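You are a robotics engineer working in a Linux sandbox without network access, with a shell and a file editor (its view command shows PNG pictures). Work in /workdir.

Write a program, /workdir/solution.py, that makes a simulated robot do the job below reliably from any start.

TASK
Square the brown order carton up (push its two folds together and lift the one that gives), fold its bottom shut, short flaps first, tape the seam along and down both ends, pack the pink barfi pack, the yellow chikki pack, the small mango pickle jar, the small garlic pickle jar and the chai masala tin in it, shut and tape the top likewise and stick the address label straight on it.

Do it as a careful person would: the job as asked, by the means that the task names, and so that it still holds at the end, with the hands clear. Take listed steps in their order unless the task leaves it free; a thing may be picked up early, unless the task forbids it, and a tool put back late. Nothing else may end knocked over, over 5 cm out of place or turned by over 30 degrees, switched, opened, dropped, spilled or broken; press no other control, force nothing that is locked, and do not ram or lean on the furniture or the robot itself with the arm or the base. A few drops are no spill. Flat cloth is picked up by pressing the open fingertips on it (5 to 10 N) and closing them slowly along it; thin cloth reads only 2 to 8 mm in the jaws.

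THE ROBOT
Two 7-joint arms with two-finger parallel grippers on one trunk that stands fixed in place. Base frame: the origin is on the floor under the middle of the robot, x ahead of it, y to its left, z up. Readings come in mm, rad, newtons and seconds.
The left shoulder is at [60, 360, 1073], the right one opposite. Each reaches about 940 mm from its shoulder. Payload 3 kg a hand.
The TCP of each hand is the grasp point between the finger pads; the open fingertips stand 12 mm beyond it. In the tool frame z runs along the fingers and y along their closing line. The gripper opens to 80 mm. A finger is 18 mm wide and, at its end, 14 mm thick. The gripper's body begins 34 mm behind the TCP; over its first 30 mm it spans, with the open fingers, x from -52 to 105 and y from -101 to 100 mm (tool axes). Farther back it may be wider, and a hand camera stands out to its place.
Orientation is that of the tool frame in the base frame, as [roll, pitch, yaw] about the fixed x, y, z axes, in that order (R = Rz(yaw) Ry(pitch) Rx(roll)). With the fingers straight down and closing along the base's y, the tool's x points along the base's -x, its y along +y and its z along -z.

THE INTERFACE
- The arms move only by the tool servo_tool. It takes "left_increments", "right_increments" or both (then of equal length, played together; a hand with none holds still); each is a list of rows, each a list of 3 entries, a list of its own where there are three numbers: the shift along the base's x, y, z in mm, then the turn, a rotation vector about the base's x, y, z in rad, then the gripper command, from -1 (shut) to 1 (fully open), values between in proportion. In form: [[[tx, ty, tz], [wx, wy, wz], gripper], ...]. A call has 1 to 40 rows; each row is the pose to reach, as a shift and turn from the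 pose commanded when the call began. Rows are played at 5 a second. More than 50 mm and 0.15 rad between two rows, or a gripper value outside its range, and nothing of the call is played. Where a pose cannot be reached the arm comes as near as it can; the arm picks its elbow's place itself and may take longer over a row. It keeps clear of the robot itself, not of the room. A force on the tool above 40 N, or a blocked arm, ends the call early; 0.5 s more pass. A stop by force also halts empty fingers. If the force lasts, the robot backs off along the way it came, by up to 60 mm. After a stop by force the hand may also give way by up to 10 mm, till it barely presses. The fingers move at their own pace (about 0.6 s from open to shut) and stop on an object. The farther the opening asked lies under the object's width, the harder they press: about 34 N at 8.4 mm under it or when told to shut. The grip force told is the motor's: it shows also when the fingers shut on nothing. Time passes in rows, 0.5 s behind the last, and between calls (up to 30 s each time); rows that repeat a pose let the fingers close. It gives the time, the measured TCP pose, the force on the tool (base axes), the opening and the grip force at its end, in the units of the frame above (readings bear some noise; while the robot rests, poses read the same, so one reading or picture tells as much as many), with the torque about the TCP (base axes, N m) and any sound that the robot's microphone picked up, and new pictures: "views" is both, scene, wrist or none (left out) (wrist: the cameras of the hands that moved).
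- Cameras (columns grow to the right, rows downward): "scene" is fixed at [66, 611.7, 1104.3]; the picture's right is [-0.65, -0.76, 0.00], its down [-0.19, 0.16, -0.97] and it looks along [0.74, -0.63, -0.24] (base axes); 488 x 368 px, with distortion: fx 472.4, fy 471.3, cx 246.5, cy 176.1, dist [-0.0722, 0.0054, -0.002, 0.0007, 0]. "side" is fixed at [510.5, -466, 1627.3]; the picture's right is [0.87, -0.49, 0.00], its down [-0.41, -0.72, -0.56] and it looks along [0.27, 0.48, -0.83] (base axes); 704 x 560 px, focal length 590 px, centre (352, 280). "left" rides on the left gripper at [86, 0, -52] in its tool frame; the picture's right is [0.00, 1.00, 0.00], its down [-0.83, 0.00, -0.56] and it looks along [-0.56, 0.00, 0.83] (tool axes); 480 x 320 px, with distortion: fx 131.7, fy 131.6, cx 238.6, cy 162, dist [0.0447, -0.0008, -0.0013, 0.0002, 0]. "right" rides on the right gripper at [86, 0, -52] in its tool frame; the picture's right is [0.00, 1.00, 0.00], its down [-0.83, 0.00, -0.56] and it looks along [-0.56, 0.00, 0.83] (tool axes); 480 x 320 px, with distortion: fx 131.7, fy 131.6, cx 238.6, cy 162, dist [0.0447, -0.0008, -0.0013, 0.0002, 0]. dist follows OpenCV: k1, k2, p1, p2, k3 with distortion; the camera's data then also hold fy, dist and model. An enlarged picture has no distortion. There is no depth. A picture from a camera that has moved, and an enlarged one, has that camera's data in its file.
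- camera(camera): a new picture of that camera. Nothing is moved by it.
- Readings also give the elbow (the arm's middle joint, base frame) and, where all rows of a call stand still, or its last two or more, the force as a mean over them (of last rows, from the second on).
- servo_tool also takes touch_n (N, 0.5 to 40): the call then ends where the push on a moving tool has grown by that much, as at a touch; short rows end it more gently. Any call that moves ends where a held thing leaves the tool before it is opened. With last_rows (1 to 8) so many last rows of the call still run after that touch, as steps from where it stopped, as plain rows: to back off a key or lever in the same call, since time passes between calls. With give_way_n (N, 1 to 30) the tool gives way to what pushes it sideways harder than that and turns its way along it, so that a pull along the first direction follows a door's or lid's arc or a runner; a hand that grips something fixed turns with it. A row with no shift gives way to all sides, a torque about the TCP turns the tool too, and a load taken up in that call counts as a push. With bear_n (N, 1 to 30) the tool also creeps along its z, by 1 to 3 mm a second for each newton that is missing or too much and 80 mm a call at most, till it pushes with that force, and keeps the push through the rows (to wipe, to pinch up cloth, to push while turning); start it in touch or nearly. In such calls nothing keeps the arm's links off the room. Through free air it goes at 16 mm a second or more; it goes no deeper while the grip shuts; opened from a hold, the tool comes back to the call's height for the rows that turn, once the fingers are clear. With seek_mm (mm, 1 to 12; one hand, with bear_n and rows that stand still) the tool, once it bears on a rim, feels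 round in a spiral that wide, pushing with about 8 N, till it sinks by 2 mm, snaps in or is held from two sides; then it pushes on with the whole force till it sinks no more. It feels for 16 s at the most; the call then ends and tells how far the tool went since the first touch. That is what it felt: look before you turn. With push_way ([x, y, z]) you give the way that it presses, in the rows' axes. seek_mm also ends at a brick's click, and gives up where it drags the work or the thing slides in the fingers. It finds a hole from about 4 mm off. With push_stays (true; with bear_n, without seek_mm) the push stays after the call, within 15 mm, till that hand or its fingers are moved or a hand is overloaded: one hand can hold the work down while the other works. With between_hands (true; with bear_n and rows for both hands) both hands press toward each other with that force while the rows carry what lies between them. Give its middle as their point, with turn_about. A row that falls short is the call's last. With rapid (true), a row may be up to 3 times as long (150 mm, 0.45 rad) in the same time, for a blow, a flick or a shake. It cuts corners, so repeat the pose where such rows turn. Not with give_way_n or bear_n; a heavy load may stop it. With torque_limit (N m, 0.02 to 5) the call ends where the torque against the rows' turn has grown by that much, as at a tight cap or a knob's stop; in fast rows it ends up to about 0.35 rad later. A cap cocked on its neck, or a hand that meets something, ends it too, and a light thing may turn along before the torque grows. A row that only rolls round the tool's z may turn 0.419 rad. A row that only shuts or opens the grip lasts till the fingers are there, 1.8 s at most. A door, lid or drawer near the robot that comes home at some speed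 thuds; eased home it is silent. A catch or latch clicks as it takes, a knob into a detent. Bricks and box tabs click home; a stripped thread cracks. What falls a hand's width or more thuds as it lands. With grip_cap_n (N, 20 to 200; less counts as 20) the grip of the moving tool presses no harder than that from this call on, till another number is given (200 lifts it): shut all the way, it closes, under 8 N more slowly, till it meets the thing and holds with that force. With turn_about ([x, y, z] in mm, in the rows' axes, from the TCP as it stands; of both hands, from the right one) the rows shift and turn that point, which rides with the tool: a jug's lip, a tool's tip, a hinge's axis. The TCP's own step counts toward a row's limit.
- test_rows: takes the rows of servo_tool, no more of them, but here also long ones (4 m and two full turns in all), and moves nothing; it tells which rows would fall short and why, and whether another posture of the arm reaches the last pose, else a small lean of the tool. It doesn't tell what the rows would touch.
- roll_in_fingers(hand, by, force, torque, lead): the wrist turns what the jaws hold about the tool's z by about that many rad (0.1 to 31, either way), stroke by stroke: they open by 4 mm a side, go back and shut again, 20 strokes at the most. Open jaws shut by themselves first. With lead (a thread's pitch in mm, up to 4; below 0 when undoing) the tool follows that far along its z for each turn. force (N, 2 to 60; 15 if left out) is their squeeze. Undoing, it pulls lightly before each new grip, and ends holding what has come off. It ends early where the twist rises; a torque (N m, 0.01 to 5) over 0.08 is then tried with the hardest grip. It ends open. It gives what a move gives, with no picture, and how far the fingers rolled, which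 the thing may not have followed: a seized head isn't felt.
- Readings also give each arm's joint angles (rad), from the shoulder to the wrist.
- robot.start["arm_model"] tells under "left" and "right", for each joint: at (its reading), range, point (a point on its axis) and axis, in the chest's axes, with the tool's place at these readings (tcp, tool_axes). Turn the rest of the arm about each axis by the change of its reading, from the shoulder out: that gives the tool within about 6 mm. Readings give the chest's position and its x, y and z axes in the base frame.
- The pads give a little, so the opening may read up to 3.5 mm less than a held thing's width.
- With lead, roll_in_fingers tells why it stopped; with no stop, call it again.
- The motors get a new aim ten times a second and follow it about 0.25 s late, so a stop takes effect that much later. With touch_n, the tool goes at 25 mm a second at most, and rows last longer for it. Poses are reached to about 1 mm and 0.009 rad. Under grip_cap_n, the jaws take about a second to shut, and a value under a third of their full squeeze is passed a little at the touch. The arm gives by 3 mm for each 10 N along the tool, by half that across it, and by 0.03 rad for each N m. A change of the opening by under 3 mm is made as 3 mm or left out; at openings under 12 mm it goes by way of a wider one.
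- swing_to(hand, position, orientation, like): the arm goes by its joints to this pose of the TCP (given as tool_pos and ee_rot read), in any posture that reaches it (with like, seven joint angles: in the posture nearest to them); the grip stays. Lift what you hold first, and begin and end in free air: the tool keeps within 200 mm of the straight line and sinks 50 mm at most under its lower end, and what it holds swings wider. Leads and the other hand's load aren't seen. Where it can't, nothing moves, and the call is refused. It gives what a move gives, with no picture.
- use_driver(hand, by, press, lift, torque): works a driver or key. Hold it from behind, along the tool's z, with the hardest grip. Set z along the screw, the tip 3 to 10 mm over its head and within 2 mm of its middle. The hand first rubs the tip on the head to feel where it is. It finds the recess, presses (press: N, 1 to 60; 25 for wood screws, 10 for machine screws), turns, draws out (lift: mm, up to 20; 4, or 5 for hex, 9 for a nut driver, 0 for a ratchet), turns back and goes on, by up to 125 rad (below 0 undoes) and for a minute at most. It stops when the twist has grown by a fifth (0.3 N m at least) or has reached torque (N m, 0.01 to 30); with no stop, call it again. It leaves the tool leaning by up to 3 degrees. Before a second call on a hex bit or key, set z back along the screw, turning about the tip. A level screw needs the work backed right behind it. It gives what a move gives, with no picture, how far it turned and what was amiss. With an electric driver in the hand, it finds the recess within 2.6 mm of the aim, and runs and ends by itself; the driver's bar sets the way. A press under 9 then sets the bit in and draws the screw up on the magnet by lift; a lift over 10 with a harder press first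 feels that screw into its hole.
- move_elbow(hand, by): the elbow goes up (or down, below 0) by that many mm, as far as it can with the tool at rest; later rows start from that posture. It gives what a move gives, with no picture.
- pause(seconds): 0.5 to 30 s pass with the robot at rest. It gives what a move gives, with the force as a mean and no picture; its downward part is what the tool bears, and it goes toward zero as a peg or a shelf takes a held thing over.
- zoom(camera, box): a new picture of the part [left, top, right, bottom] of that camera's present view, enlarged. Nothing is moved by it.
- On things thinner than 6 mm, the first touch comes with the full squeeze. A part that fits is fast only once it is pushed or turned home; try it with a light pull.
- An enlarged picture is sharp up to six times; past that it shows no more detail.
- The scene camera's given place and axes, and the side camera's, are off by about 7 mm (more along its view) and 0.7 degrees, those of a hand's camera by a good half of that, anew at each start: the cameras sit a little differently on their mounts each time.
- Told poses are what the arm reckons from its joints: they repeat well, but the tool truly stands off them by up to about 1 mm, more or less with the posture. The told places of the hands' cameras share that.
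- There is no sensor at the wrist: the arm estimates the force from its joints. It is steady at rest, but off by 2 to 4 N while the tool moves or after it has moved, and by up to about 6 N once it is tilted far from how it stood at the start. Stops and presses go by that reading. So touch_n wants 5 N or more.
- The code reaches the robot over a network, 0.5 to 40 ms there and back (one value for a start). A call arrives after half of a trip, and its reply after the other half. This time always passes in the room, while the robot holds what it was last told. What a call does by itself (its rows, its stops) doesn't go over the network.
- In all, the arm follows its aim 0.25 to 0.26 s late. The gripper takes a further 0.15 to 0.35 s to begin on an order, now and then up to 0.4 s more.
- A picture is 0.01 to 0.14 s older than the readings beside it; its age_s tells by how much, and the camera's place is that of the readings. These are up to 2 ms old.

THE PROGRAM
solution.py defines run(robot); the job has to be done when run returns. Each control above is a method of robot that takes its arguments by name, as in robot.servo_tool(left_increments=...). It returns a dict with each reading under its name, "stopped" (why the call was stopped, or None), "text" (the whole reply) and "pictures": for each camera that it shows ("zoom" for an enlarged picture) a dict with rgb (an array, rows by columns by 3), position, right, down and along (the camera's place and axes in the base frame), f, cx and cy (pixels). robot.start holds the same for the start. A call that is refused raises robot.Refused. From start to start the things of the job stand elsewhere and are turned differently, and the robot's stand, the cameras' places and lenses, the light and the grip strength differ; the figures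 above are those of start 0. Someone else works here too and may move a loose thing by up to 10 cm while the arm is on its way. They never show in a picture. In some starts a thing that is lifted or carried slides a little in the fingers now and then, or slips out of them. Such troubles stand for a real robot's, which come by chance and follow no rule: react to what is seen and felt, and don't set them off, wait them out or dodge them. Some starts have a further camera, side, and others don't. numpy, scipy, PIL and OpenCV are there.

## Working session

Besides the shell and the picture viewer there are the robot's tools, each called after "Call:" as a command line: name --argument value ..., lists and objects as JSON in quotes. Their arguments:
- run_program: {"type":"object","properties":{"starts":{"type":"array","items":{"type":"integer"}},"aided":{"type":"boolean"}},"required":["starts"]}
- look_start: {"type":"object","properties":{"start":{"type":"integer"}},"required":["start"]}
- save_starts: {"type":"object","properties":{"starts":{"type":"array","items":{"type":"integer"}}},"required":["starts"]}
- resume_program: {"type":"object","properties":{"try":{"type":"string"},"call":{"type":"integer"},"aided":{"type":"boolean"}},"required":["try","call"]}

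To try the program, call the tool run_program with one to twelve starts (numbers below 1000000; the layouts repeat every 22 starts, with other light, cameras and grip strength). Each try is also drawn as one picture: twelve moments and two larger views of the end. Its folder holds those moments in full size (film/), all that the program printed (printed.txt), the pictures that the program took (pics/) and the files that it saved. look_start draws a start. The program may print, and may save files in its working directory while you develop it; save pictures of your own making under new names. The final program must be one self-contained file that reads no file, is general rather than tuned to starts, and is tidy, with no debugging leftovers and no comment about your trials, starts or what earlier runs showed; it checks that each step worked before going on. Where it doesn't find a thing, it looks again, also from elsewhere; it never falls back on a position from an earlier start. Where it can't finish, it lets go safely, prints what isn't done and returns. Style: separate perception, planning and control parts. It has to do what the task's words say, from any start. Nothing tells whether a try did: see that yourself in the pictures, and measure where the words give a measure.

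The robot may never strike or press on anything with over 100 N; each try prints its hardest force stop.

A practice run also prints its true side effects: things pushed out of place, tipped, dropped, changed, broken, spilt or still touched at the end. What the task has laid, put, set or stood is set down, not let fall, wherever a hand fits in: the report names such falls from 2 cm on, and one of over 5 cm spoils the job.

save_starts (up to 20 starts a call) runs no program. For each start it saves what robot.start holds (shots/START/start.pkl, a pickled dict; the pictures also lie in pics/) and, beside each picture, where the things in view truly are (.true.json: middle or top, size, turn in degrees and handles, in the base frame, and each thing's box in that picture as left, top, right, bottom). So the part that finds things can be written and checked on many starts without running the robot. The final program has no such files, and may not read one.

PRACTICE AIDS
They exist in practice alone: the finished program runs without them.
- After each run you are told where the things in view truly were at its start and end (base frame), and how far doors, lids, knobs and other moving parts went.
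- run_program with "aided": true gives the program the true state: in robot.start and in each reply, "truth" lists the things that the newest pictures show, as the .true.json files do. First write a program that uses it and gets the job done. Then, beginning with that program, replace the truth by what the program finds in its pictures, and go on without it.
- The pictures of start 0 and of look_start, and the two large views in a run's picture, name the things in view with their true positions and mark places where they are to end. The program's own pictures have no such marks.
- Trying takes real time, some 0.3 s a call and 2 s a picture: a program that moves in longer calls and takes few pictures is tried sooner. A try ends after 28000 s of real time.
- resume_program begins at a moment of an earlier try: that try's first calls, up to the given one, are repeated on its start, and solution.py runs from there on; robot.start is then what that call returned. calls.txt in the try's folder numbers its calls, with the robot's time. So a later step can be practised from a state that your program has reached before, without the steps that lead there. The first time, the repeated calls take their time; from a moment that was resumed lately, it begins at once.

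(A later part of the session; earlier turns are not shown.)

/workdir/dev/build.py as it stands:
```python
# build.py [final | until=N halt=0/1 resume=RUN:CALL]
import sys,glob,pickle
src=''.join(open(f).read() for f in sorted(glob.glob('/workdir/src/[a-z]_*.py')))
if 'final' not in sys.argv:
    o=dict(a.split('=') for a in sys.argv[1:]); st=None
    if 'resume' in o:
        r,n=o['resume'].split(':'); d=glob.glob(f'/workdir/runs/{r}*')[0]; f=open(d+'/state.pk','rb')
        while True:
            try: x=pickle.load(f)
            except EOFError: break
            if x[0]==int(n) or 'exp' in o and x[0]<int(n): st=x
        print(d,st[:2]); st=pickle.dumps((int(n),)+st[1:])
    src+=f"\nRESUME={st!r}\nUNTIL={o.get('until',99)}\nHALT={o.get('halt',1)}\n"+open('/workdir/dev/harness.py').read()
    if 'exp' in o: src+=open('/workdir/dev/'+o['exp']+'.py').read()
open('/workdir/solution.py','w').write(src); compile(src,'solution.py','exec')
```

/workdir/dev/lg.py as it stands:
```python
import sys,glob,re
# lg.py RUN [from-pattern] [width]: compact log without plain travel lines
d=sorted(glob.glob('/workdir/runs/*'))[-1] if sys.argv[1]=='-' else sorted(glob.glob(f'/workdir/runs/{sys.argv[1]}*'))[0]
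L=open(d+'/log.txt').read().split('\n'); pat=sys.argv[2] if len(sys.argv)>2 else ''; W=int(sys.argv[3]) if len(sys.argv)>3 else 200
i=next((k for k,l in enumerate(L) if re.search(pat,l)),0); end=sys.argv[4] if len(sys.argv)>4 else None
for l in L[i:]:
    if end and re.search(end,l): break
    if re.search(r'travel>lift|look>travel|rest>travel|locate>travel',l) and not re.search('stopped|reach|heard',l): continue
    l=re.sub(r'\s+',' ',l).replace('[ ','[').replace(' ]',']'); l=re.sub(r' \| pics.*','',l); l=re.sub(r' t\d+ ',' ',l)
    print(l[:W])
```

View /workdir/runs/080_start3/film.png

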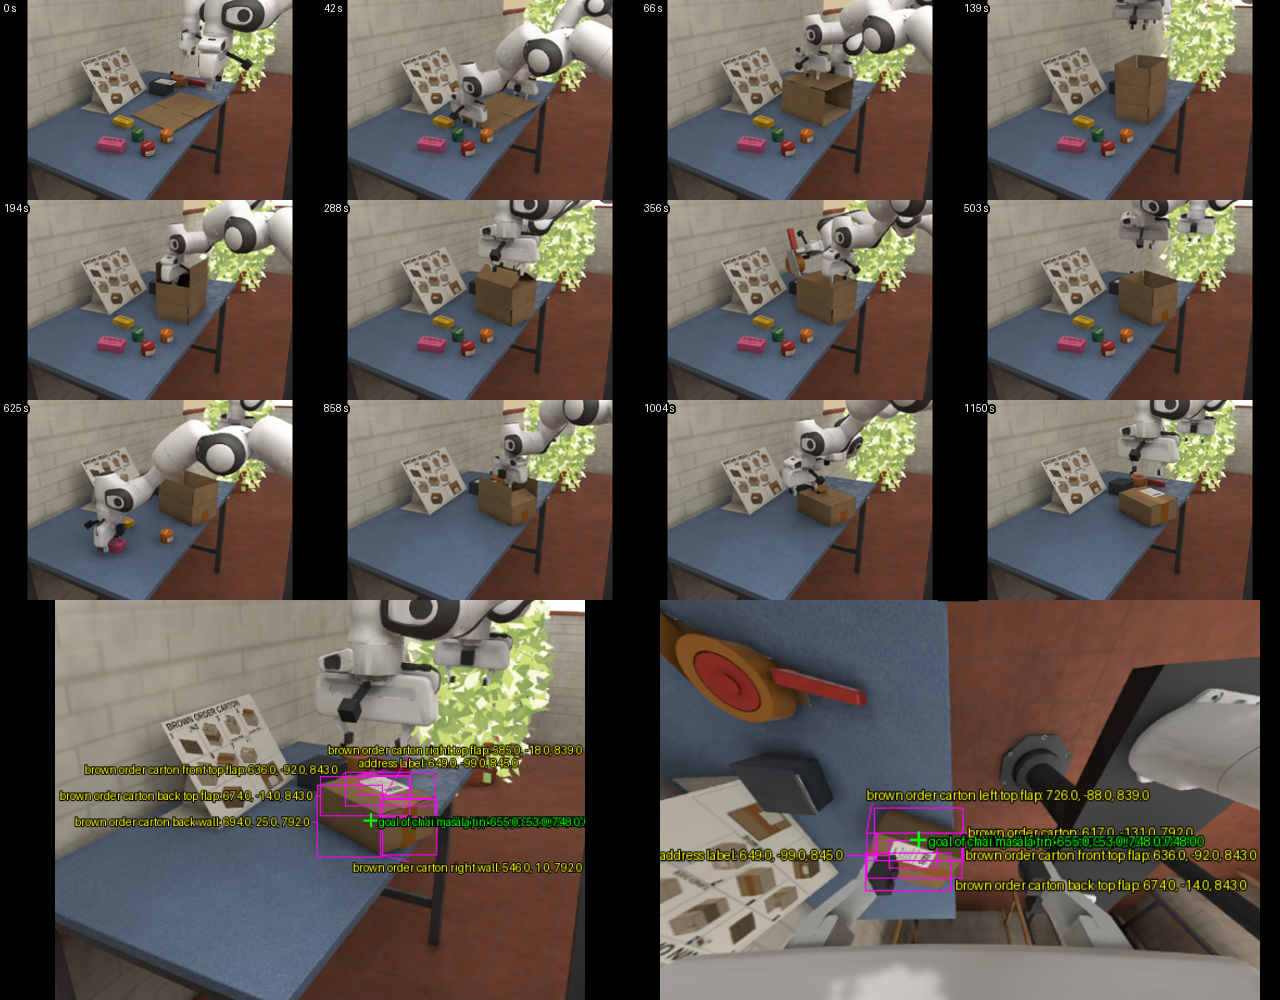

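```bash
cd /workdir/dev; python3 build.py final; cp ../solution.py /workdir/dev/sol_v1.py; python3 lg.py 080_start3 "== 16" 190 | cut -c1-150; ls ../runs/080_start3/film ../runs/080_start3
```

```text
== 16 tape the top #378 t931
#380 tape>travel l[590.3 -23.5 939.] F[1. 1.3 -0.1] w79.6 
#381 tape>hold_down l[591.6 -24.5 867.] F[-0.7 0.7 9.] w79.0 
#382 hold_down>bear l[592. -24. 856.7] F[-7. 6.9 25.8] w78.6 
 find_carton -> (663.5,-55.7,-24.3) skew89.1 [90. 90. 90. 98.6] | C[629.0, -135.0, 792.0]y156.0t90 in[664.0, -56.0, 748.0]y156.0 rtof=90 rwa=90 ftof=9
 find_thing tape gun -> (802.2,-476.4,-12.1) |
#391 approach>travel r[809.6 -478. 836.6] F[-0.6 -1.6 -0.9] w52.0 
 find_thing tape gun -> (802.1,-477.0,-12.1) | [851.0, -470.0, 769.0]y-12.0t0
#393 take_gun>descend r[809.8 -478.2 767.5] F[0.4 -0.8 -0.6] w52.0 
#394 take_gun>grip r[809.5 -478.4 767.] F[-0.8 -1. 0.5] w27.0 g0.1 
#395 tape>take_gun r[826.9 -482.6 766.1] F[-0.1 -0.9 -0.1] w27.0 
#396 seize>grip r[827.6 -482.2 766.7] F[-0.6 -1.1 2.] w22.0 g38.7 M[0.19, 0.16, 0.06] 
#397 tape>take_gun r[827.4 -482.5 1016.] F[0.2 -1.6 -4.9] w21.8 M[0.11, 0.12, 0.04] 
#398 tape>tape_far_end r[782.2 -271.4 1071.4] F[2.8 -3.9 -2.1] w21.8 M[-0.12, -0.03, 0.99] 
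#399 tape>tape_far_end r[877.7 -149.8 941.8] F[2.3 -1.5 -2.8] w21.8 M[-0.21, -0.25, 0.86] 
#400 tape_far_end>feel r[873. -148.3 941.8] F[3.2 -3.7 -2.4] w21.8 M[-0.18, -0.15, 0.88] 
#401 tape_far_end>feel r[870.9 -146.8 941.7] F[2.7 -4.2 -3.2] w21.8 M[-0.11, -0.29, 0.84] 
#402 tape_far_end>feel r[868.5 -145.6 942.7] F[5.3 -5. -2.7] w21.8 M[-0.32, -0.54, 1.01] 
#403 tape_far_end>roll r[864.1 -145.1 983.8] F[8.6 -6.8 -3.5] w21.8 M[-0.44, -1.09, 1.17] heard: rip, snap, rip, snap, rip, rip
#404 tape_far_end>roll r[813.2 -120.6 1031.8] F[2.9 -4.6 -3.4] w21.8 M[-0.09, -0.21, 1.08] 
#405 tape_seam>feel r[813.6 -120.7 1028.7] F[2.6 -3.2 -3.2] w21.8 M[-0.06, -0.15, 0.94] 
#406 tape_seam>feel r[813.1 -121.1 1024.1] F[2.8 -4.4 -2.] w21.8 M[-0.18, -0.05, 1.07] 
#407 tape_seam>feel r[812.6 -121.1 1023.2] F[4.7 -3.6 -2.1] w21.8 M[-0.18, -0.05, 1.18] 
#408 tape_seam>feel r[813.1 -120.3 1022.5] F[4.7 -3.5 0.6] w21.8 M[-0.24, 0.03, 1.13] 
#409 tape_seam>feel r[813.3 -121.1 1022.] F[5. -3.5 4.1] w21.8 M[-0.05, 0.12, 1.12] heard: rip
#410 tape_seam>feel r[813.1 -121. 1021.8] F[5.2 -3.9 6.2] w21.8 M[-0.09, 0.18, 1.13] 
#411 tape_seam>roll r[739.5 -87.3 1021.9] F[4.6 -4.6 6.5] w21.8 M[0.12, 0.18, 1.13] heard: rip, rip
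#412 tape_seam>release_seam l[672.4 158.8 938.1] F[-0.2 0.2 -0.7] w79.6 
#413 release_seam>lift l[672.4 158.7 937.9] F[-0.2 0.4 -0.8] w79.6 
#414 tape_seam>roll r[509.8 17. 1017.4] F[5.5 -3.9 9.5] w21.8 M[-0.62, -0.81, 1.2] heard: rip, rip, rip, rip
#415 tape>tape_near_end l[717.9 -8.1 896.5] F[-0.6 -0.3 -0.4] w79.6 
#416 tape_near_end>hold_down l[717.8 -8.4 864.6] F[0.9 0.5 -0.7] w79.6 
#417 hold_down>bear l[717.9 -8.2 859.3] F[-8.9 4.3 24.2] w80.0 
#418 tape_near_end>roll r[390.9 69.7 902.1] F[2.7 -3.7 -2.7] w21.8 M[-0.1, 0.12, 1.05] 
#419 tape_near_end>feel r[392.3 68.4 902.] F[1.5 -2.8 -2.5] w21.8 M[-0.1, 0.14, 0.96] 
#420 tape_near_end>feel r[396.1 67.4 902.1] F[2.3 -3.8 -2.4] w21.8 M[-0.06, 0.08, 0.94] 
#421 tape_near_end>feel r[397.2 66.6 901.7] F[1.1 -3.1 -3.] w21.8 M[-0.02, 0.06, 0.94] 
#422 tape_near_end>feel r[398. 66.7 902.1] F[-0.4 -2.6 -2.6] w21.8 M[-0.05, 0.15, 0.9] 
#423 tape_near_end>feel r[398.5 66.6 901.6] F[-1.5 -1.7 -3.1] w21.8 M[0.08, 0.24, 0.86] heard: rip
#424 tape_near_end>roll r[399.5 65.9 859.7] F[-4.7 -0.8 -1.] w21.8 M[-0.04, 0.38, 0.75] heard: rip, snap, rip
#425 cut_tape>roll r[449.5 43.5 924.1] F[-1. -1.5 -2.3] w22.4 M[0.22, 0.53, 0.88] 
#426 cut_tape>roll r[462.8 37.3 934.3] F[0. -1.4 -2.1] w22.4 M[0.14, 0.6, 0.92] 
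#427 cut_tape>roll r[466.7 35.4 937.9] F[-1.4 -1. -1.3] w22.4 M[0.13, 0.56, 0.87] heard: snap
#428 tape_near_end>roll r[395.5 67.8 930.3] F[3.9 -2.7 -2.8] w22.4 M[0.04, 0.19, 0.98] 
#429 tape>release_seam l[800. 173.4 939.2] F[-0.3 -0.5 -1.] w79.6 
#430 release_seam>lift l[800. 173.5 939.3] F[-0.2 -0.1 -1.] w79.6 
#431 g>tape r[497.2 22.4 1097.3] F[3.7 -2.5 -2.6] w22.4 M[-0.05, 0.03, 0.94] 
#432 tape>put_back r[650.2 -400.6 1099.8] F[-1. -0.3 -5.7] w21.8 M[0.05, 0.21, 0.0] 
#433 put_back>set_down r[818.6 -480. 788.7] F[-0.7 -0.6 -4.3] w21.8 M[-0.02, 0.24, 0.12] 
#434 set_down>release r[819.7 -480.1 769.] F[0.5 -1.8 -0.5] w21.8 M[-0.17, -0.33, -0.12] 
#435 release>grip r[819.6 -479.9 768.8] F[-0.9 -0.8 0.6] w52.0 g0.0 
#436 put_back>set_down r[818.6 -480.3 837.] F[-1. -0.3 -0.6] w52.0 
 find_carton -> (666.1,-57.5,-24.1) skew89.2 [94.6 108.6 89.4 95.5] | C[631.0, -137.0, 792.0]y156.0t90 in[666.0, -57.0, 748.0]y156.0 ftof=90 btof=90 r
== 17 stick the label on #440 t1074
 plan_labelling -> (666.1,-57.5,-24.1) 0.0s
 find_thing address label -> (888.5,-274.7,-5.1) | [888.0, -275.0, 815.0]y-95.0t0
#449 stick_label>travel r[801.2 -266.2 859.2] F[5.1 -0.2 0.1] w39.8 
#450 g>stick_label r[835.7 -268.9 831.2] F[3.9 0.1 1.1] w39.8 
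#451 stick_label>grip r[835.8 -268.5 840.] F[-2.7 -2.3 11.7] w0.0 g38.9 
#452 g>stick_label r[810.6 -267.6 902.] F[4.3 -1.6 0.1] w0.0 
#454 lay_label>travel r[640.5 -93. 985.2] F[3.7 -1.7 0.8] w0.0 
#455 stick_label>lay_label r[608.7 -78.5 876.1] F[-1.6 -3.8 6.1] w1.4 
#456 lay_label>grip r[609.2 -79. 877.7] F[0.5 -0.1 0.7] w12.0 g0.1 
#457 stick_label>lay_label r[572.5 -62.6 873.2] F[3.6 0.1 0.] w12.0 
#458 stick_label>lay_label r[563.9 -59. 956.6] F[1.4 -1.3 -0.7] w12.0 
== 18 smooth the label #458 t1117
#459 smooth_label>travel r[659. -91.4 873.7] F[-1.3 -1.1 -1.3] w0.0 
#460 g>smooth_label r[659.4 -91.2 870.1] F[-2.2 -1. -0.8] w0.0 
#461 g>smooth_label r[659.4 -91.3 857.4] F[-1.7 -0.9 4.5] w0.0 
#462 g>smooth_label r[659.4 -91.3 857.6] F[-0.2 -1.6 0.9] w80.0 
#463 g>smooth_label r[659.3 -91.4 869.9] F[-0.7 -1.5 -1.5] w80.0 
#464 g>smooth_label r[652.1 -107.7 870.1] F[-1.1 -0.5 -0.6] w0.0 
#465 g>smooth_label r[652.1 -107.7 857.6] F[-2.4 -1.5 4.9] w0.0 
#466 g>smooth_label r[652.1 -107.7 857.7] F[0. -0.5 0.7] w80.0 
#467 g>smooth_label r[652.3 -107.8 870.2] F[0. -1.4 -0.7] w80.0 
#468 g>smooth_label r[666.6 -74.8 870.6] F[-1.1 -0.9 1.] w0.0 
#469 g>smooth_label r[666.6 -74.7 857.4] F[-3.4 -0.8 5.1] w0.0 
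#470 g>smooth_label r[666.6 -74.7 857.5] F[-1.1 0.1 0.] w80.0 
#471 g>smooth_label r[666.8 -75.8 870.6] F[-0.3 -1. -0.7] w80.0 
#472 g>smooth_label r[644.2 -124.4 870.2] F[-1.2 -0.5 -0.1] w0.0 
#473 g>smooth_label r[644.1 -124.3 857.5] F[-3.4 -2.6 5.6] w0.0 
#474 g>smooth_label r[644. -124.4 857.7] F[0.1 -0.2 -0.2] w80.0 
#475 g>smooth_label r[644.6 -124.2 870.] F[-2. 0.3 -0.8] w80.0 
== 19 bring the hands clear #475 t1146
== end #477 t1150

../runs/080_start3:
calls.txt
film
film.png
log.txt
pics
printed.txt
q.pk
seen.pk
solution.py
state.pk

../runs/080_start3/film:
00_0s.png
01_42s.png
02_66s.png
03_139s.png
04_194s.png
05_288s.png
06_356s.png
07_503s.png
08_625s.png
09_858s.png
10_1004s.png
11_1150s.png
```

```bash
cd /workdir; ls; ls runs | tail -8; wc -l src/*; cat dev/lg.py | head -40
```

```text
dev
pics
runs
shots
solution.py
src
start0
078_start11
079_start0
079_start11
079_start3
079_start5
080_start0
080_start3
080_start5
  227 src/a_head.py
  199 src/b_perc.py
  146 src/c_find.py
  381 src/d_plan.py
  147 src/e_ctrl.py
  555 src/f_job.py
 1655 total
import sys,glob,re
# lg.py RUN [from-pattern] [width]: compact log without plain travel lines
d=sorted(glob.glob('/workdir/runs/*'))[-1] if sys.argv[1]=='-' else sorted(glob.glob(f'/workdir/runs/{sys.argv[1]}*'))[0]
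L=open(d+'/log.txt').read().split('\n'); pat=sys.argv[2] if len(sys.argv)>2 else ''; W=int(sys.argv[3]) if len(sys.argv)>3 else 200
i=next((k for k,l in enumerate(L) if re.search(pat,l)),0); end=sys.argv[4] if len(sys.argv)>4 else None
for l in L[i:]:
    if end and re.search(end,l): break
    if re.search(r'travel>lift|look>travel|rest>travel|locate>travel',l) and not re.search('stopped|reach|heard',l): continue
    l=re.sub(r'\s+',' ',l).replace('[ ','[').replace(' ]',']'); l=re.sub(r' \| pics.*','',l); l=re.sub(r' t\d+ ',' ',l)
    print(l[:W])
```

```bash
cd /workdir; cat src/f_job.py
```

```text
# ======================================================================= the job

LOW = TABLE + 250                   # goods are carried this high, just over the upright carton's flaps


ATTEMPTS = 4


class Job:
    """The steps of the job. Each ends with a check, and can be begun again after trouble."""

    def __init__(self, robot):
        self.arms = Arms(robot)
        self.goods, self.gun, self.label = job_things()
        self.carton = None
        self.packing = []           # the goods that are still to be packed, each with its slot
        self.held = {}              # by hand: the thing that it has taken, and the pose that puts it back
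        self.strays = set()         # goods that may lie on the table or in the carton
        self.gun_home = None
        self.surveys = 0

    def steps(self):
        return [("find the things", self.survey), ("square the carton up", self.square_up),
                ("stand it on its top", self.stand_up), ("fold the bottom's short flaps", self.fold_short_flaps),
                ("turn it to the work place", self.swing_round), ("fold the bottom's long flaps", self.fold_long_flaps),
                ("tape the bottom", self.tape), ("tip it on its end", self.tip_on_end), ("stand it upright", self.tip_upright),
                *[("pack the goods", self.pack_next)] * len(self.goods),
                ("fold the top's short flaps", self.fold_short_flaps), ("fold the top's long flaps", self.fold_long_flaps),
                ("tape the top", self.tape), ("stick the label on", self.stick_label), ("smooth the label", self.smooth_label),
                ("bring the hands clear", lambda: self.arms.rest(*HANDS))]

    def attempt(self, name, step):
        """Does a step, and after trouble sorts things out and begins it again. Returns whether it was done."""
        before = self.carton
        for again in range(ATTEMPTS):
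            try:
                if again:
                    self.let_go()
                    self.look_afresh(before)
                step()
                return True
            except (Trouble, self.arms.robot.Refused) as trouble:
                print(f"Trouble in trying to {name}: {trouble}")
        return False

    def let_go(self):
        """Brings both hands clear, and puts back what they still hold."""
        arms = self.arms
        arms.wait(1)
        arms.take_as_aim(HANDS)
        arms.adrift.update(HANDS)
        for hand in HANDS:
            if hand in self.held and arms.width(hand) < 8:
                thing, _ = self.held.pop(hand)
                thing.place = Place(*arms.pose(hand).point[:2], thing.place.yaw)
                self.strays.add(thing)
            if hand not in self.held and arms.aim[hand].point[2] < CLEAR - 10:
                with contextlib.suppress(Trouble):
                    arms.grip(hand, min(80, arms.width(hand) + 10))
                    arms.go(hand, arms.aim[hand].shifted(-15 * arms.aim[hand].axes[:, 2]), step=8)
        for hand in sorted(HANDS, key=lambda hand: hand in self.held):
            with contextlib.suppress(Trouble):
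                arms.lift([hand], CLEAR, step=15)
            if hand in self.held:
                self.put_back(hand)
            try:
                arms.rest(hand)
            except Trouble:
                if arms.aim[hand].point[2] < LOW:
                    raise
                arms.unwind(hand)

    def put_back(self, hand):
        thing, pose = self.held[hand]
        if thing is self.gun:
            self.arms.go(hand, Pose(vec(650, -400, 1100), pose.axes), step=30)
        self.set_down(hand, pose, 220)

    def set_down(self, hand, pose, height):
        """Brings what a hand holds from that height down to a pose, or till it stands, and lets go of it."""
        arms = self.arms
        arms.go(hand, pose.raised(height).opened(0), pose.raised(22).opened(0), step=25)
        self.release(hand, pose)
        arms.go(hand, arms.aim[hand].raised(70), step=20)

    def release(self, hand, pose):
        """The last bit of the way down is felt, as the thing may have slid in the fingers."""
        self.arms.go(hand, pose.opened(0), step=4, hold=1, touch_n=10)
        self.arms.grip(hand, pose.width)
        del self.held[hand]

    def things(self, but=None):
        """What stands on the table besides the carton."""
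        standing = [thing for thing, _ in self.packing] + [self.gun, self.label, feeder_under(self.label)]
        return [thing for thing in standing if thing is not but]

    def survey(self):
        views = []
        self.surveys += 1
        for station in survey_stations(30 * (self.surveys - 1)):
            self.arms.play([station], hold=2)
            views += [self.arms.view(hand) for hand in HANDS]
        self.carton = calibrate(views, [self.arms.cameras[hand] for hand in HANDS])
        if self.carton is None:
            raise Trouble("the flat carton isn't to be seen")
        areas = [(thing, Place(760, 280, 0), (230, 190, 84)) for thing in self.goods]
        areas += [(self.gun, Place(780, -470, 0), (180, 180, 40)), (self.label, Place(850, -280, 0), (180, 180, 45))]
        for thing, around, spans in areas:
            thing.place = find_thing(views, thing, around, spans)
            if thing.place is None:
                raise Trouble(f"the {thing.name} isn't to be seen")
        self.packing = plan_packing(self.goods)

    def look(self, hands=HANDS, **expected):
        """Measures the carton, which is expected to have changed as given."""
        self.carton, views = replace(self.carton, **expected), []
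        for station in carton_views(self.carton):
            self.arms.travel({hand: station[hand] for hand in hands}, hold=2)
            views += [self.arms.view(hand) for hand in hands]
            found = find_carton(views, self.carton)
            if found:
                self.carton = found
                return
        raise Trouble("the carton isn't as expected")

    def look_afresh(self, before):
        """Measures the carton after trouble, when it may be as it was before the step or as it was to become."""
        views = []
        for station in carton_views(self.carton) if self.carton else ():
            self.arms.travel(station, hold=2)
            views += [self.arms.view(hand) for hand in HANDS]
            found = find_carton_among(views, [self.carton, before or self.carton])
            if found:
                self.carton = found
                return
        if views:
            raise Trouble("the carton isn't to be made out")

    def locate(self, thing, hand):
        """Measures a thing from close by; follows it if it was moved, and looks from higher if it isn't there."""
        missed = 0
        for _ in range(5):
            views, span = [], 120 + 50 * missed
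            for pose in thing_views(thing, missed):
                self.arms.travel({hand: within_reach(hand, pose)}, LOW, hold=2)
                views.append(self.arms.view(hand))
            place = find_thing(views, thing, thing.place, (span, span, 84 if missed else 48))
            moved = place is None or place.off(thing.place) > 25
            thing.place = place or thing.place
            if not moved:
                return
            missed += place is None
        raise Trouble(f"the {thing.name} isn't to be seen")

    def approach(self, thing, hand, pose, height):
        """Brings a hand to a pose close to a thing, and makes sure that the thing hasn't been moved meanwhile."""
        place = thing.place
        self.arms.travel({hand: pose}, height, hold=2)
        found = find_thing([self.arms.view(hand)], thing, place, (36, 36, 12))
        if found is None or found.off(place) > 8:
            self.locate(thing, hand)
            if thing.place.off(place) > 5:
                raise Trouble(f"the {thing.name} has been moved")
            self.arms.travel({hand: pose}, height)

    def approach_carton(self, station):
        place = self.carton.place
        self.arms.travel(station, hold=2)
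        found = find_carton([self.arms.view(hand) for hand in HANDS], self.carton)
        if found is None or found.place.off(place) > 8:
            self.look()
            if self.carton.place.off(place) > 5:
                raise Trouble("the carton has been moved")
            self.arms.travel(station)

    def descend(self, hand, pose):
        if self.arms.go(hand, pose, step=5, hold=1, touch_n=14):
            raise Trouble("the fingers landed on something")

    def seize(self, thing, hand, pose):
        """Shuts the fingers on a thing, which the pose puts back."""
        width = self.arms.grip(hand, 0)
        if abs(width - np.ptp(thing.shape[0][:, 1])) > 5:
            raise Trouble(f"the {thing.name} isn't in the hand")
        self.held[hand] = thing, pose

    def drag(self, target, height):
        """Slides the flat or the shut carton to a place, with the fingertips pressed on it."""
        arms, start = self.arms, self.carton.place
        axes = DOWN if self.carton.stance is LYING else CAMERA_RIGHT
        arms.rest("left")
        arms.travel({"right": start.pose((0, 0, height + 30), axes, 80, TIPS)})
        arms.go("right", start.pose((0, 0, height + 1), axes, about=TIPS), step=6)
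        arms.bear("right", 20, *(place.pose((0, 0, height), axes, about=TIPS) for place in drag_way(start, target)))
        self.look(place=target)

    def square_up(self):
        arms = self.arms
        if abs(self.carton.skew - 90) <= 8:
            return
        place, slide = plan_squaring(self.carton, self.things(), may_drag=self.carton.skew < 10)
        if place is not self.carton.place:
            self.drag(place, 2 * BOARD)
            place, slide = plan_squaring(self.carton, self.things(), may_drag=False)
        base, start = base_of(self.carton), np.clip(self.carton.skew, 2, 75)
        slid, left = base.shifted(0, -slide), base.axes[:, 1]
        self.approach_carton({hand: pose.raised(60) for hand, pose in folds_pushed(base, start, 24).items()})
        arms.play([{hand: pose.raised(8) for hand, pose in folds_pushed(base, start, 24).items()}], step=15, hold=1)
        arms.play([folds_pushed(base, start, 18)], step=2.5)
        arms.play([folds_pushed(base, start)], step=3, hold=2)
        middle = max(40, start)
        arms.play([folds_pushed(base, angle) for angle in np.linspace(start, middle, 9)], step=8, hold=2)
        arms.play([folds_pushed(slid, angle) for angle in np.linspace(middle, 78, 9)], step=8, hold=2)
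        arms.play([{**folds_pushed(slid, angle), "right": wall_pushed(slid, angle, below)}
                   for angle, below in ((83, 12), (90, 14))], step=6)
        # The right hand holds the carton square while the left one goes to its upper wall.
        arms.go("right", wall_pushed(slid, 90, 45), step=6)
        arms.go("right", wall_pushed(slid, 90, 59), step=3)
        arms.bear("right", 15, push_stays=True)
        low = arms.aim["left"]
        arms.go("left", low.shifted(15 * left + 8 * Z), low.shifted(20 * left + 80 * Z),
                replace(low.shifted(20 * left + 200 * Z), axes=slid.axes @ CAMERA_LEFT),
                upper_wall_led(slid, 90, -15), step=25)
        arms.go("left", upper_wall_led(slid, 90), step=4, hold=2)
        arms.go("right", *(arms.aim["right"].shifted(-out * left + up * Z) for out, up in ((10, 10), (100, 60))), step=20)
        # The folds spring back, so they are taken past square and kept there a while.
        arms.go("left", *(upper_wall_led(slid, angle) for angle in (95, 100, 110, 120, 126, 131)), step=10, hold=2)
        arms.wait(30)
        arms.go("left", *(upper_wall_led(slid, angle) for angle in (126, 120, 110, 100, 90)),
                upper_wall_led(slid, 90, -15), step=10)
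        self.look(place=slid, skew=89)
        if abs(self.carton.skew - 90) > 8:
            raise Trouble("the carton doesn't stay square")

    def quarter_turn(self, target, grip, **turned):
        """Takes the carton between both hands and tips it a quarter turn, away from the robot."""
        arms, carton = self.arms, self.carton

        def station(*args):
            return clamp(carton, target, grip, *args)

        def squeeze():
            return (arms.force("left") - arms.force("right")) @ carton.place.axes[:, 1] / 2

        arms.travel(station(0, 24, 70))
        arms.play([station(0, 18, 10), station(0, 14, 0)], step=15, hold=2)
        loose = squeeze()
        arms.play([station(0)], step=3, hold=2)
        if squeeze() - loose < 5:
            raise Trouble("the hands didn't get hold of the carton")
        self.carton = replace(carton, **turned)
        arms.play([station(share, 0, 12) for share in np.linspace(0, 1, 10)], step=12, turn=5, hold=1)
        arms.play([station(1)], step=3, hold=1)
        arms.play([station(1, 14, 0), station(1, 18, 10), station(1, 24, 70)], step=10)
        self.look()

    def stand_up(self):
        if self.carton.stance is LYING:
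            self.square_up()
            target = plan_standing(self.carton, self.things())
            self.quarter_turn(target, STAND_GRIP, place=target.shifted(yaw=-90), stance=STANDING)

    def tip_on_end(self):
        if self.carton.stance is STANDING:
            target = self.carton.place.toward(plan_work_place(True, self.things()), 0.5)
            self.quarter_turn(target, FLIP_GRIPS[0], place=target, stance=ON_END)

    def tip_upright(self):
        if self.carton.stance is ON_END:
            target = plan_work_place(True, self.things())
            self.quarter_turn(target, FLIP_GRIPS[1], place=target, stance=STANDING, upper=np.zeros(4), lower=90)

    def lead_flap(self, hand, pose_at, side, end):
        """Sets the fingertips on a flap's edge and leads it round to an angle."""
        start = self.carton.upper[side] if side in (FAR, NEAR) else min(self.carton.upper[side], 0) - 1
        self.arms.travel({hand: pose_at(self.carton, side, start).raised(25)})
        self.arms.go(hand, pose_at(self.carton, side, start), step=4, hold=2)
        self.arms.go(hand, *(pose_at(self.carton, side, angle) for angle in range(0, end + 1, 5) if angle > start), step=8)

    def fold_short_flaps(self):
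        """They spring back, so each is pressed well into the carton for a while."""
        for side, hand, idle in ((FAR, "right", "left"), (NEAR, "left", "right")):
            if self.carton.upper[side] < 45:
                self.arms.rest(idle)
                self.lead_flap(hand, on_short_flap, side, 120)
                self.arms.wait(20)
                self.arms.go(hand, self.arms.aim[hand].raised(90), step=15)
                self.look(upper=self.carton.with_flap(side, 70).upper)
        if min(self.carton.upper[[FAR, NEAR]]) < 45:
            raise Trouble("a short flap doesn't stay down")

    def swing_round(self):
        """Draws the carton by a long flap to where its seam can be taped."""
        arms, carton = self.arms, self.carton
        target = plan_work_place(False, self.things())
        arms.rest("left")
        arms.travel({"right": pinching(carton, carton.place).raised(45).opened(32)})
        arms.go("right", pinching(carton, carton.place), step=12, hold=1)
        arms.grip("right", 0)
        arms.go("right", *(pinching(carton, carton.place.toward(target, share)).raised(1) for share in np.linspace(0, 1, 10)),
                step=10, turn=4.5, hold=2)
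        arms.go("right", pinching(carton, target), step=3, hold=1)
        arms.grip("right", 32)
        self.look(place=target)
        if self.carton.place.off(target) > 18:
            raise Trouble("the carton didn't follow")

    def fold_long_flaps(self):
        arms = self.arms
        if self.carton.upper[LEFT] < 30:
            holding = self.carton.place.pose((0, -52, self.carton.rim + 0.5), CAMERA_RIGHT, 80, TIPS)
            arms.rest("left")
            arms.travel({"right": holding.raised(63)}, step=25)
            arms.go("right", holding, step=6, hold=1)
            self.lead_flap("left", on_long_flap, LEFT, 60)
            arms.go("right", *(holding.shifted(self.carton.place.axes @ (0, -out, up)) for out, up in ((0, 38), (14, 55), (20, 118))),
                    step=15)
            self.finish_long_flap("left", LEFT)
        if self.carton.upper[RIGHT] < 30:
            arms.rest("left")
            self.lead_flap("right", on_long_flap, RIGHT, 60)
            self.finish_long_flap("right", RIGHT)
        if min(self.carton.upper[[LEFT, RIGHT]]) < 30:
            raise Trouble("a long flap doesn't stay over the short ones")

    def finish_long_flap(self, hand, side):
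        self.arms.go(hand, *(on_long_flap(self.carton, side, angle) for angle in (70, 80, 90)), step=8)
        self.arms.wait(10)
        self.arms.go(hand, *(on_long_flap(self.carton, side, angle) for angle in (70, 50, 40)),
                     on_long_flap(self.carton, side, 35).raised(40), step=15)
        self.look(upper=np.maximum(self.carton.with_flap(side, 48).upper, (85, -90, 85, -90)))

    def hold_down(self, pose):
        """The left hand presses the long flaps shut, and stays."""
        self.arms.go("left", pose.raised(2), step=8)
        self.arms.bear("left", 25, push_stays=True)

    def tape(self):
        arms = self.arms
        pressing = self.carton.place.pose((-80, 0, self.carton.top), DOWN, 80, TIPS)
        arms.rest("right")
        arms.travel({"left": pressing.raised(80)})
        self.hold_down(pressing)
        self.look(["right"], upper=np.full(4, 90.0))
        self.carton.upper[:] = 90
        self.take_gun()
        self.tape_far_end()
        self.tape_seam()
        self.tape_near_end()
        self.release_seam()
        arms.go("right", taping(self.carton, -170, 60, 130), taping(self.carton, -100, 100, 130), step=25)
        self.put_back("right")
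        self.look()
        if min(self.carton.upper[[LEFT, RIGHT]]) < 80:
            raise Trouble("the tape doesn't hold the seam")

    def take_gun(self):
        """The fingers slide up to the roll, which keeps the gun from twisting out of them on the far end."""
        arms, gun = self.arms, self.gun
        self.locate(gun, "right")
        self.gun_home = self.gun_home or gun_grasp(gun)
        self.approach(gun, "right", gun_grasp(gun, 8).raised(70), LOW)
        self.descend("right", gun_grasp(gun, 8))
        arms.grip("right", 27)
        arms.go("right", gun_grasp(gun, SNUG + 5, 27), step=3, hold=2)
        self.seize(gun, "right", self.gun_home)
        arms.go("right", arms.aim["right"].raised(250), step=20)

    def roll(self, *spots, step=5):
        """Leads the gun's roller through spots: along the seam, over the top, and the gun's angle."""
        self.arms.go("right", *(taping(self.carton, *spot) for spot in spots), step=step, hold=1)

    def feel(self, spots, normal, level):
        """Steps the roller through spots till it is pushed back along a normal; returns that spot."""
        pushes = []
        for spot in spots:
            self.arms.go("right", taping(self.carton, *spot), step=4, hold=2)
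            pushes.append(self.arms.push_at("right", ROLLER, self.carton.place.axes @ normal))
            if pushes[-1] - pushes[0] >= level:
                return spot
        raise Trouble("the tape gun met nothing")

    def tape_far_end(self):
        arms, carton = self.arms, self.carton
        arms.go("right", taping(carton, 150, 60, 85).shifted(-150 * carton.place.axes[:, 1]), step=30)
        arms.go("right", taping(carton, 150, 40, 85), taping(carton, 146, -52, 70), step=25)
        x = self.feel([(x, -52, 70) for x in range(141, 105, -3)], X, 2.2)[0] - 6
        arms.heard = ""
        self.roll((x, -52, 70), (x, -10, 70))
        if "rip" not in arms.heard:
            raise Trouble("the tape didn't take on the far end")
        self.roll((x + 3, -4, 70), (133, 4, 72), (131, 12, 75), (123, 15, 80), (116, 20, 85))

    def tape_seam(self):
        z = self.feel([(116, z, 85) for z in (17, *np.arange(12.5, -8, -1.5))], Z, 7.5)[1]
        self.roll((35, z, 85), step=8)
        self.release_seam()
        self.roll((0, z - 1.5, 115), (-115, z - 2.5, 120), step=8)

    def release_seam(self):
        """The left hand leaves the carton to the side."""
        held, left = self.arms.aim["left"], self.carton.place.axes[:, 1]
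        self.arms.go("left", held.raised(25), held.shifted(60 * left + 55 * Z), held.shifted(200 * left + 95 * Z), step=20)
        self.arms.lift(["left"], 0)

    def tape_near_end(self):
        arms, carton = self.arms, self.carton
        pressing = carton.place.pose((30, 60, carton.top + 4), rot(X, -25) @ CAMERA_LEFT, 80, TIPS)
        arms.go("left", pressing.shifted(carton.place.axes @ (0, 140, 85)), pressing.raised(35), step=25)
        self.hold_down(pressing)
        self.roll((-122, 8, 130), (-131, 7, 140), (-137, 0, 155), (-141, -12, 168))
        x = self.feel([(x, -12, 168) for x in (-139, *np.arange(-135, -105, 1.5))], -X, 2.5)[0]
        self.roll((x + 2, -12, 168), (x + 2, -54, 168))
        self.cut_tape(x)
        self.roll((-165, -54, 140), (-175, -40, 145), step=10)

    def cut_tape(self, x):
        """With the roller pressed on the near end, the gun is tipped till its blade meets the tape."""
        self.arms.heard = ""
        for (depth, z, angle), short in itertools.product(((8, -54, 131), (11, -51, 129.5), (13, -45, 126.5)), (10, 4, 2, 0)):
            self.roll((x + depth, z, angle + short))
            if "snap" in self.arms.heard:
                return
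        raise Trouble("the tape wasn't cut")

    def pack_next(self):
        arms, (thing, slot) = self.arms, self.packing[0]
        arms.rest("right")
        inside = self.look_inside(thing) if thing in self.strays else None
        if inside is None:
            self.take(thing, slot.lean)
            self.set_in(thing, slot)
        elif slot.takes(self.carton, inside):
            self.take_again(thing, slot, inside)
        self.look()
        arms.rest("right")
        if self.look_inside(thing) is None:
            raise Trouble(f"the {thing.name} isn't in the carton")
        del self.packing[0]

    def look_inside(self, thing):
        place = self.carton.place
        self.arms.travel({"left": looking(place.world(0 * Z), place.yaw - 90, 0, 370)}, hold=2)
        return find_packed(self.arms.view("left"), thing, self.carton)

    def take(self, thing, lean):
        """Picks one of the goods up, leaning as its slot asks; a far pack is first brought nearer."""
        others = self.things(but=thing) + [as_thing(self.carton, self.carton.place)]
        self.locate(thing, "left")
        grasp = plan_grasp(thing, others, (lean,) if thing.is_round else (0, 15, 22, 30, 36))
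        if grasp[2] != lean:
            stopover = plan_stopover(thing, grasp, others)
            self.pick(thing, grasping(thing, *grasp))
            self.set_down("left", grasping(thing, stopover, *grasp[1:]), 60)
            thing.place = stopover
            self.locate(thing, "left")
            grasp = plan_grasp(thing, others, (lean,))
        self.pick(thing, grasping(thing, *grasp))

    def pick(self, thing, pose):
        self.approach(thing, "left", pose.raised(60), TABLE + 130)
        self.descend("left", pose)
        self.seize(thing, "left", pose)
        self.arms.go("left", pose.raised(60).opened(0), step=20)

    def take_again(self, thing, slot, place):
        """One of the goods that fell into its slot is lifted a little and set down properly."""
        arms, carton = self.arms, self.carton
        x, z = np.clip(carton.place.local(place.world(0 * Z))[0], -17, 17), slot.height(thing)
        way = slot.way_in(carton)
        arms.travel({"left": way[0].opened(80)}, LOW)
        arms.go("left", *way[1:], slot.pose(carton, x, z + 40), step=12)
        self.descend("left", slot.pose(carton, x, z + BOARD))
        self.seize(thing, "left", grasping(thing, plan_stopover(thing, (None, -180), self.things(but=thing)), -180))
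        arms.go("left", slot.pose(carton, x, z + 22), step=8)
        self.lower_in(thing, slot)

    def set_in(self, thing, slot):
        way = slot.way_in(self.carton)
        self.arms.travel({"left": way[0]}, LOW, step=30)
        self.arms.go("left", *way[1:], step=12)
        self.lower_in(thing, slot)

    def lower_in(self, thing, slot):
        arms, carton, z = self.arms, self.carton, slot.height(thing)
        arms.go("left", slot.pose(carton, slot.x, z + 20), step=12)
        self.strays.add(thing)
        self.release("left", slot.pose(carton, slot.x, z, thing.size[1] + 12))
        if slot.x:
            self.push_to_end(thing, slot, z)
        arms.go("left", slot.pose(carton, 0, 100), slot.way_in(carton)[0], step=20)

    def push_to_end(self, thing, slot, z):
        """The shut fingers get behind the thing and push it on; where the hand fills the carton, they open."""
        arms, carton, way = self.arms, self.carton, np.sign(slot.x)
        arms.go("left", slot.pose(carton, slot.x, z + 24), step=10)
        arms.grip("left", 0)
        slot = replace(slot, lean=6 * (slot.side < 0))      # keeps the forearm off the right flap
        arms.go("left", *(slot.pose(carton, -28 * way, z + up, roll=12 * way) for up in (24, 11)), step=8, hold=1)
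        arms.go("left", slot.pose(carton, -17 * way, z + 8), slot.pose(carton, -10 * way, z), slot.pose(carton, slot.x, z),
                step=6, hold=1)
        widest = 2 * (HALF_LONG - thing.size[1] - 2 - abs(slot.x) - 14)
        arms.go("left", *(slot.pose(carton, slot.x, z, width) for width in np.linspace(12, widest, 6)), hold=2)
        arms.go("left", slot.pose(carton, slot.x / 2, z + 5, 30), step=6)

    def stick_label(self):
        arms = self.arms
        target = plan_labelling(self.carton, self.label, self.things(but=self.label))
        if target is not self.carton.place:
            self.drag(target, self.carton.top)
        arms.rest("left")
        self.locate(self.label, "right")
        grasp, along = label_grasp(self.label), self.label.place.axes[:, 0]
        arms.travel({"right": grasp.shifted(-45 * grasp.axes[:, 2])}, step=30)
        arms.go("right", grasp, step=10, hold=1)
        arms.grip("right", 0)
        held = arms.aim["right"]
        arms.go("right", held.shifted(10 * Z - 15 * along), held.shifted(70 * Z - 25 * along), step=6)
        self.lay_label()

    def lay_label(self):
        """The label's free end comes down first, and the rest is laid after it."""
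        def at(x, z, pitch, width=None):
            return label_held(self.carton.place, (x, LABEL_ASIDE, self.carton.top + z), pitch, width)

        self.arms.travel({"right": at(0, 130, 45)}, TABLE + 260, step=20, turn=5)
        self.arms.go("right", at(2, 86, 45), at(0, 75, 45), at(-15, 55, 47), at(-30, 30, 50), at(-34, 20, 60),
                     at(-37, 16, 62), step=5, turn=4, hold=2)
        self.arms.grip("right", 12)
        self.arms.go("right", at(-52, 16, 62), at(-77, 16, 62), step=4)
        self.arms.go("right", at(-87, 100, 62), step=15)

    def smooth_label(self):
        """The fingertips press on the label's middle and open, strip by strip."""
        arms = self.arms
        poses = [self.carton.place.pose((8, LABEL_ASIDE + y, self.carton.top), CAMERA_RIGHT, 0, TIPS) for y in (9, -9, 27, -27)]
        arms.travel({"right": poses[0].raised(15)}, TABLE + 200)
        for pose in poses:
            arms.go("right", pose.raised(12), hold=3)
            arms.go("right", pose.raised(-3), step=4, hold=1)
            arms.go("right", *(pose.raised(-3).opened(width) for width in (20, 40, 60, 80)), hold=2)
            arms.go("right", pose.raised(12).opened(80), step=8)


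def run(robot):
    job = Job(robot)
    steps = job.steps()
    for index, (name, step) in enumerate(steps):
        if not job.attempt(name, step):
            print("Not done: " + "; ".join(dict.fromkeys(name for name, _ in steps[index:])))
            with contextlib.suppress(Trouble, robot.Refused):
                job.let_go()
            return
```

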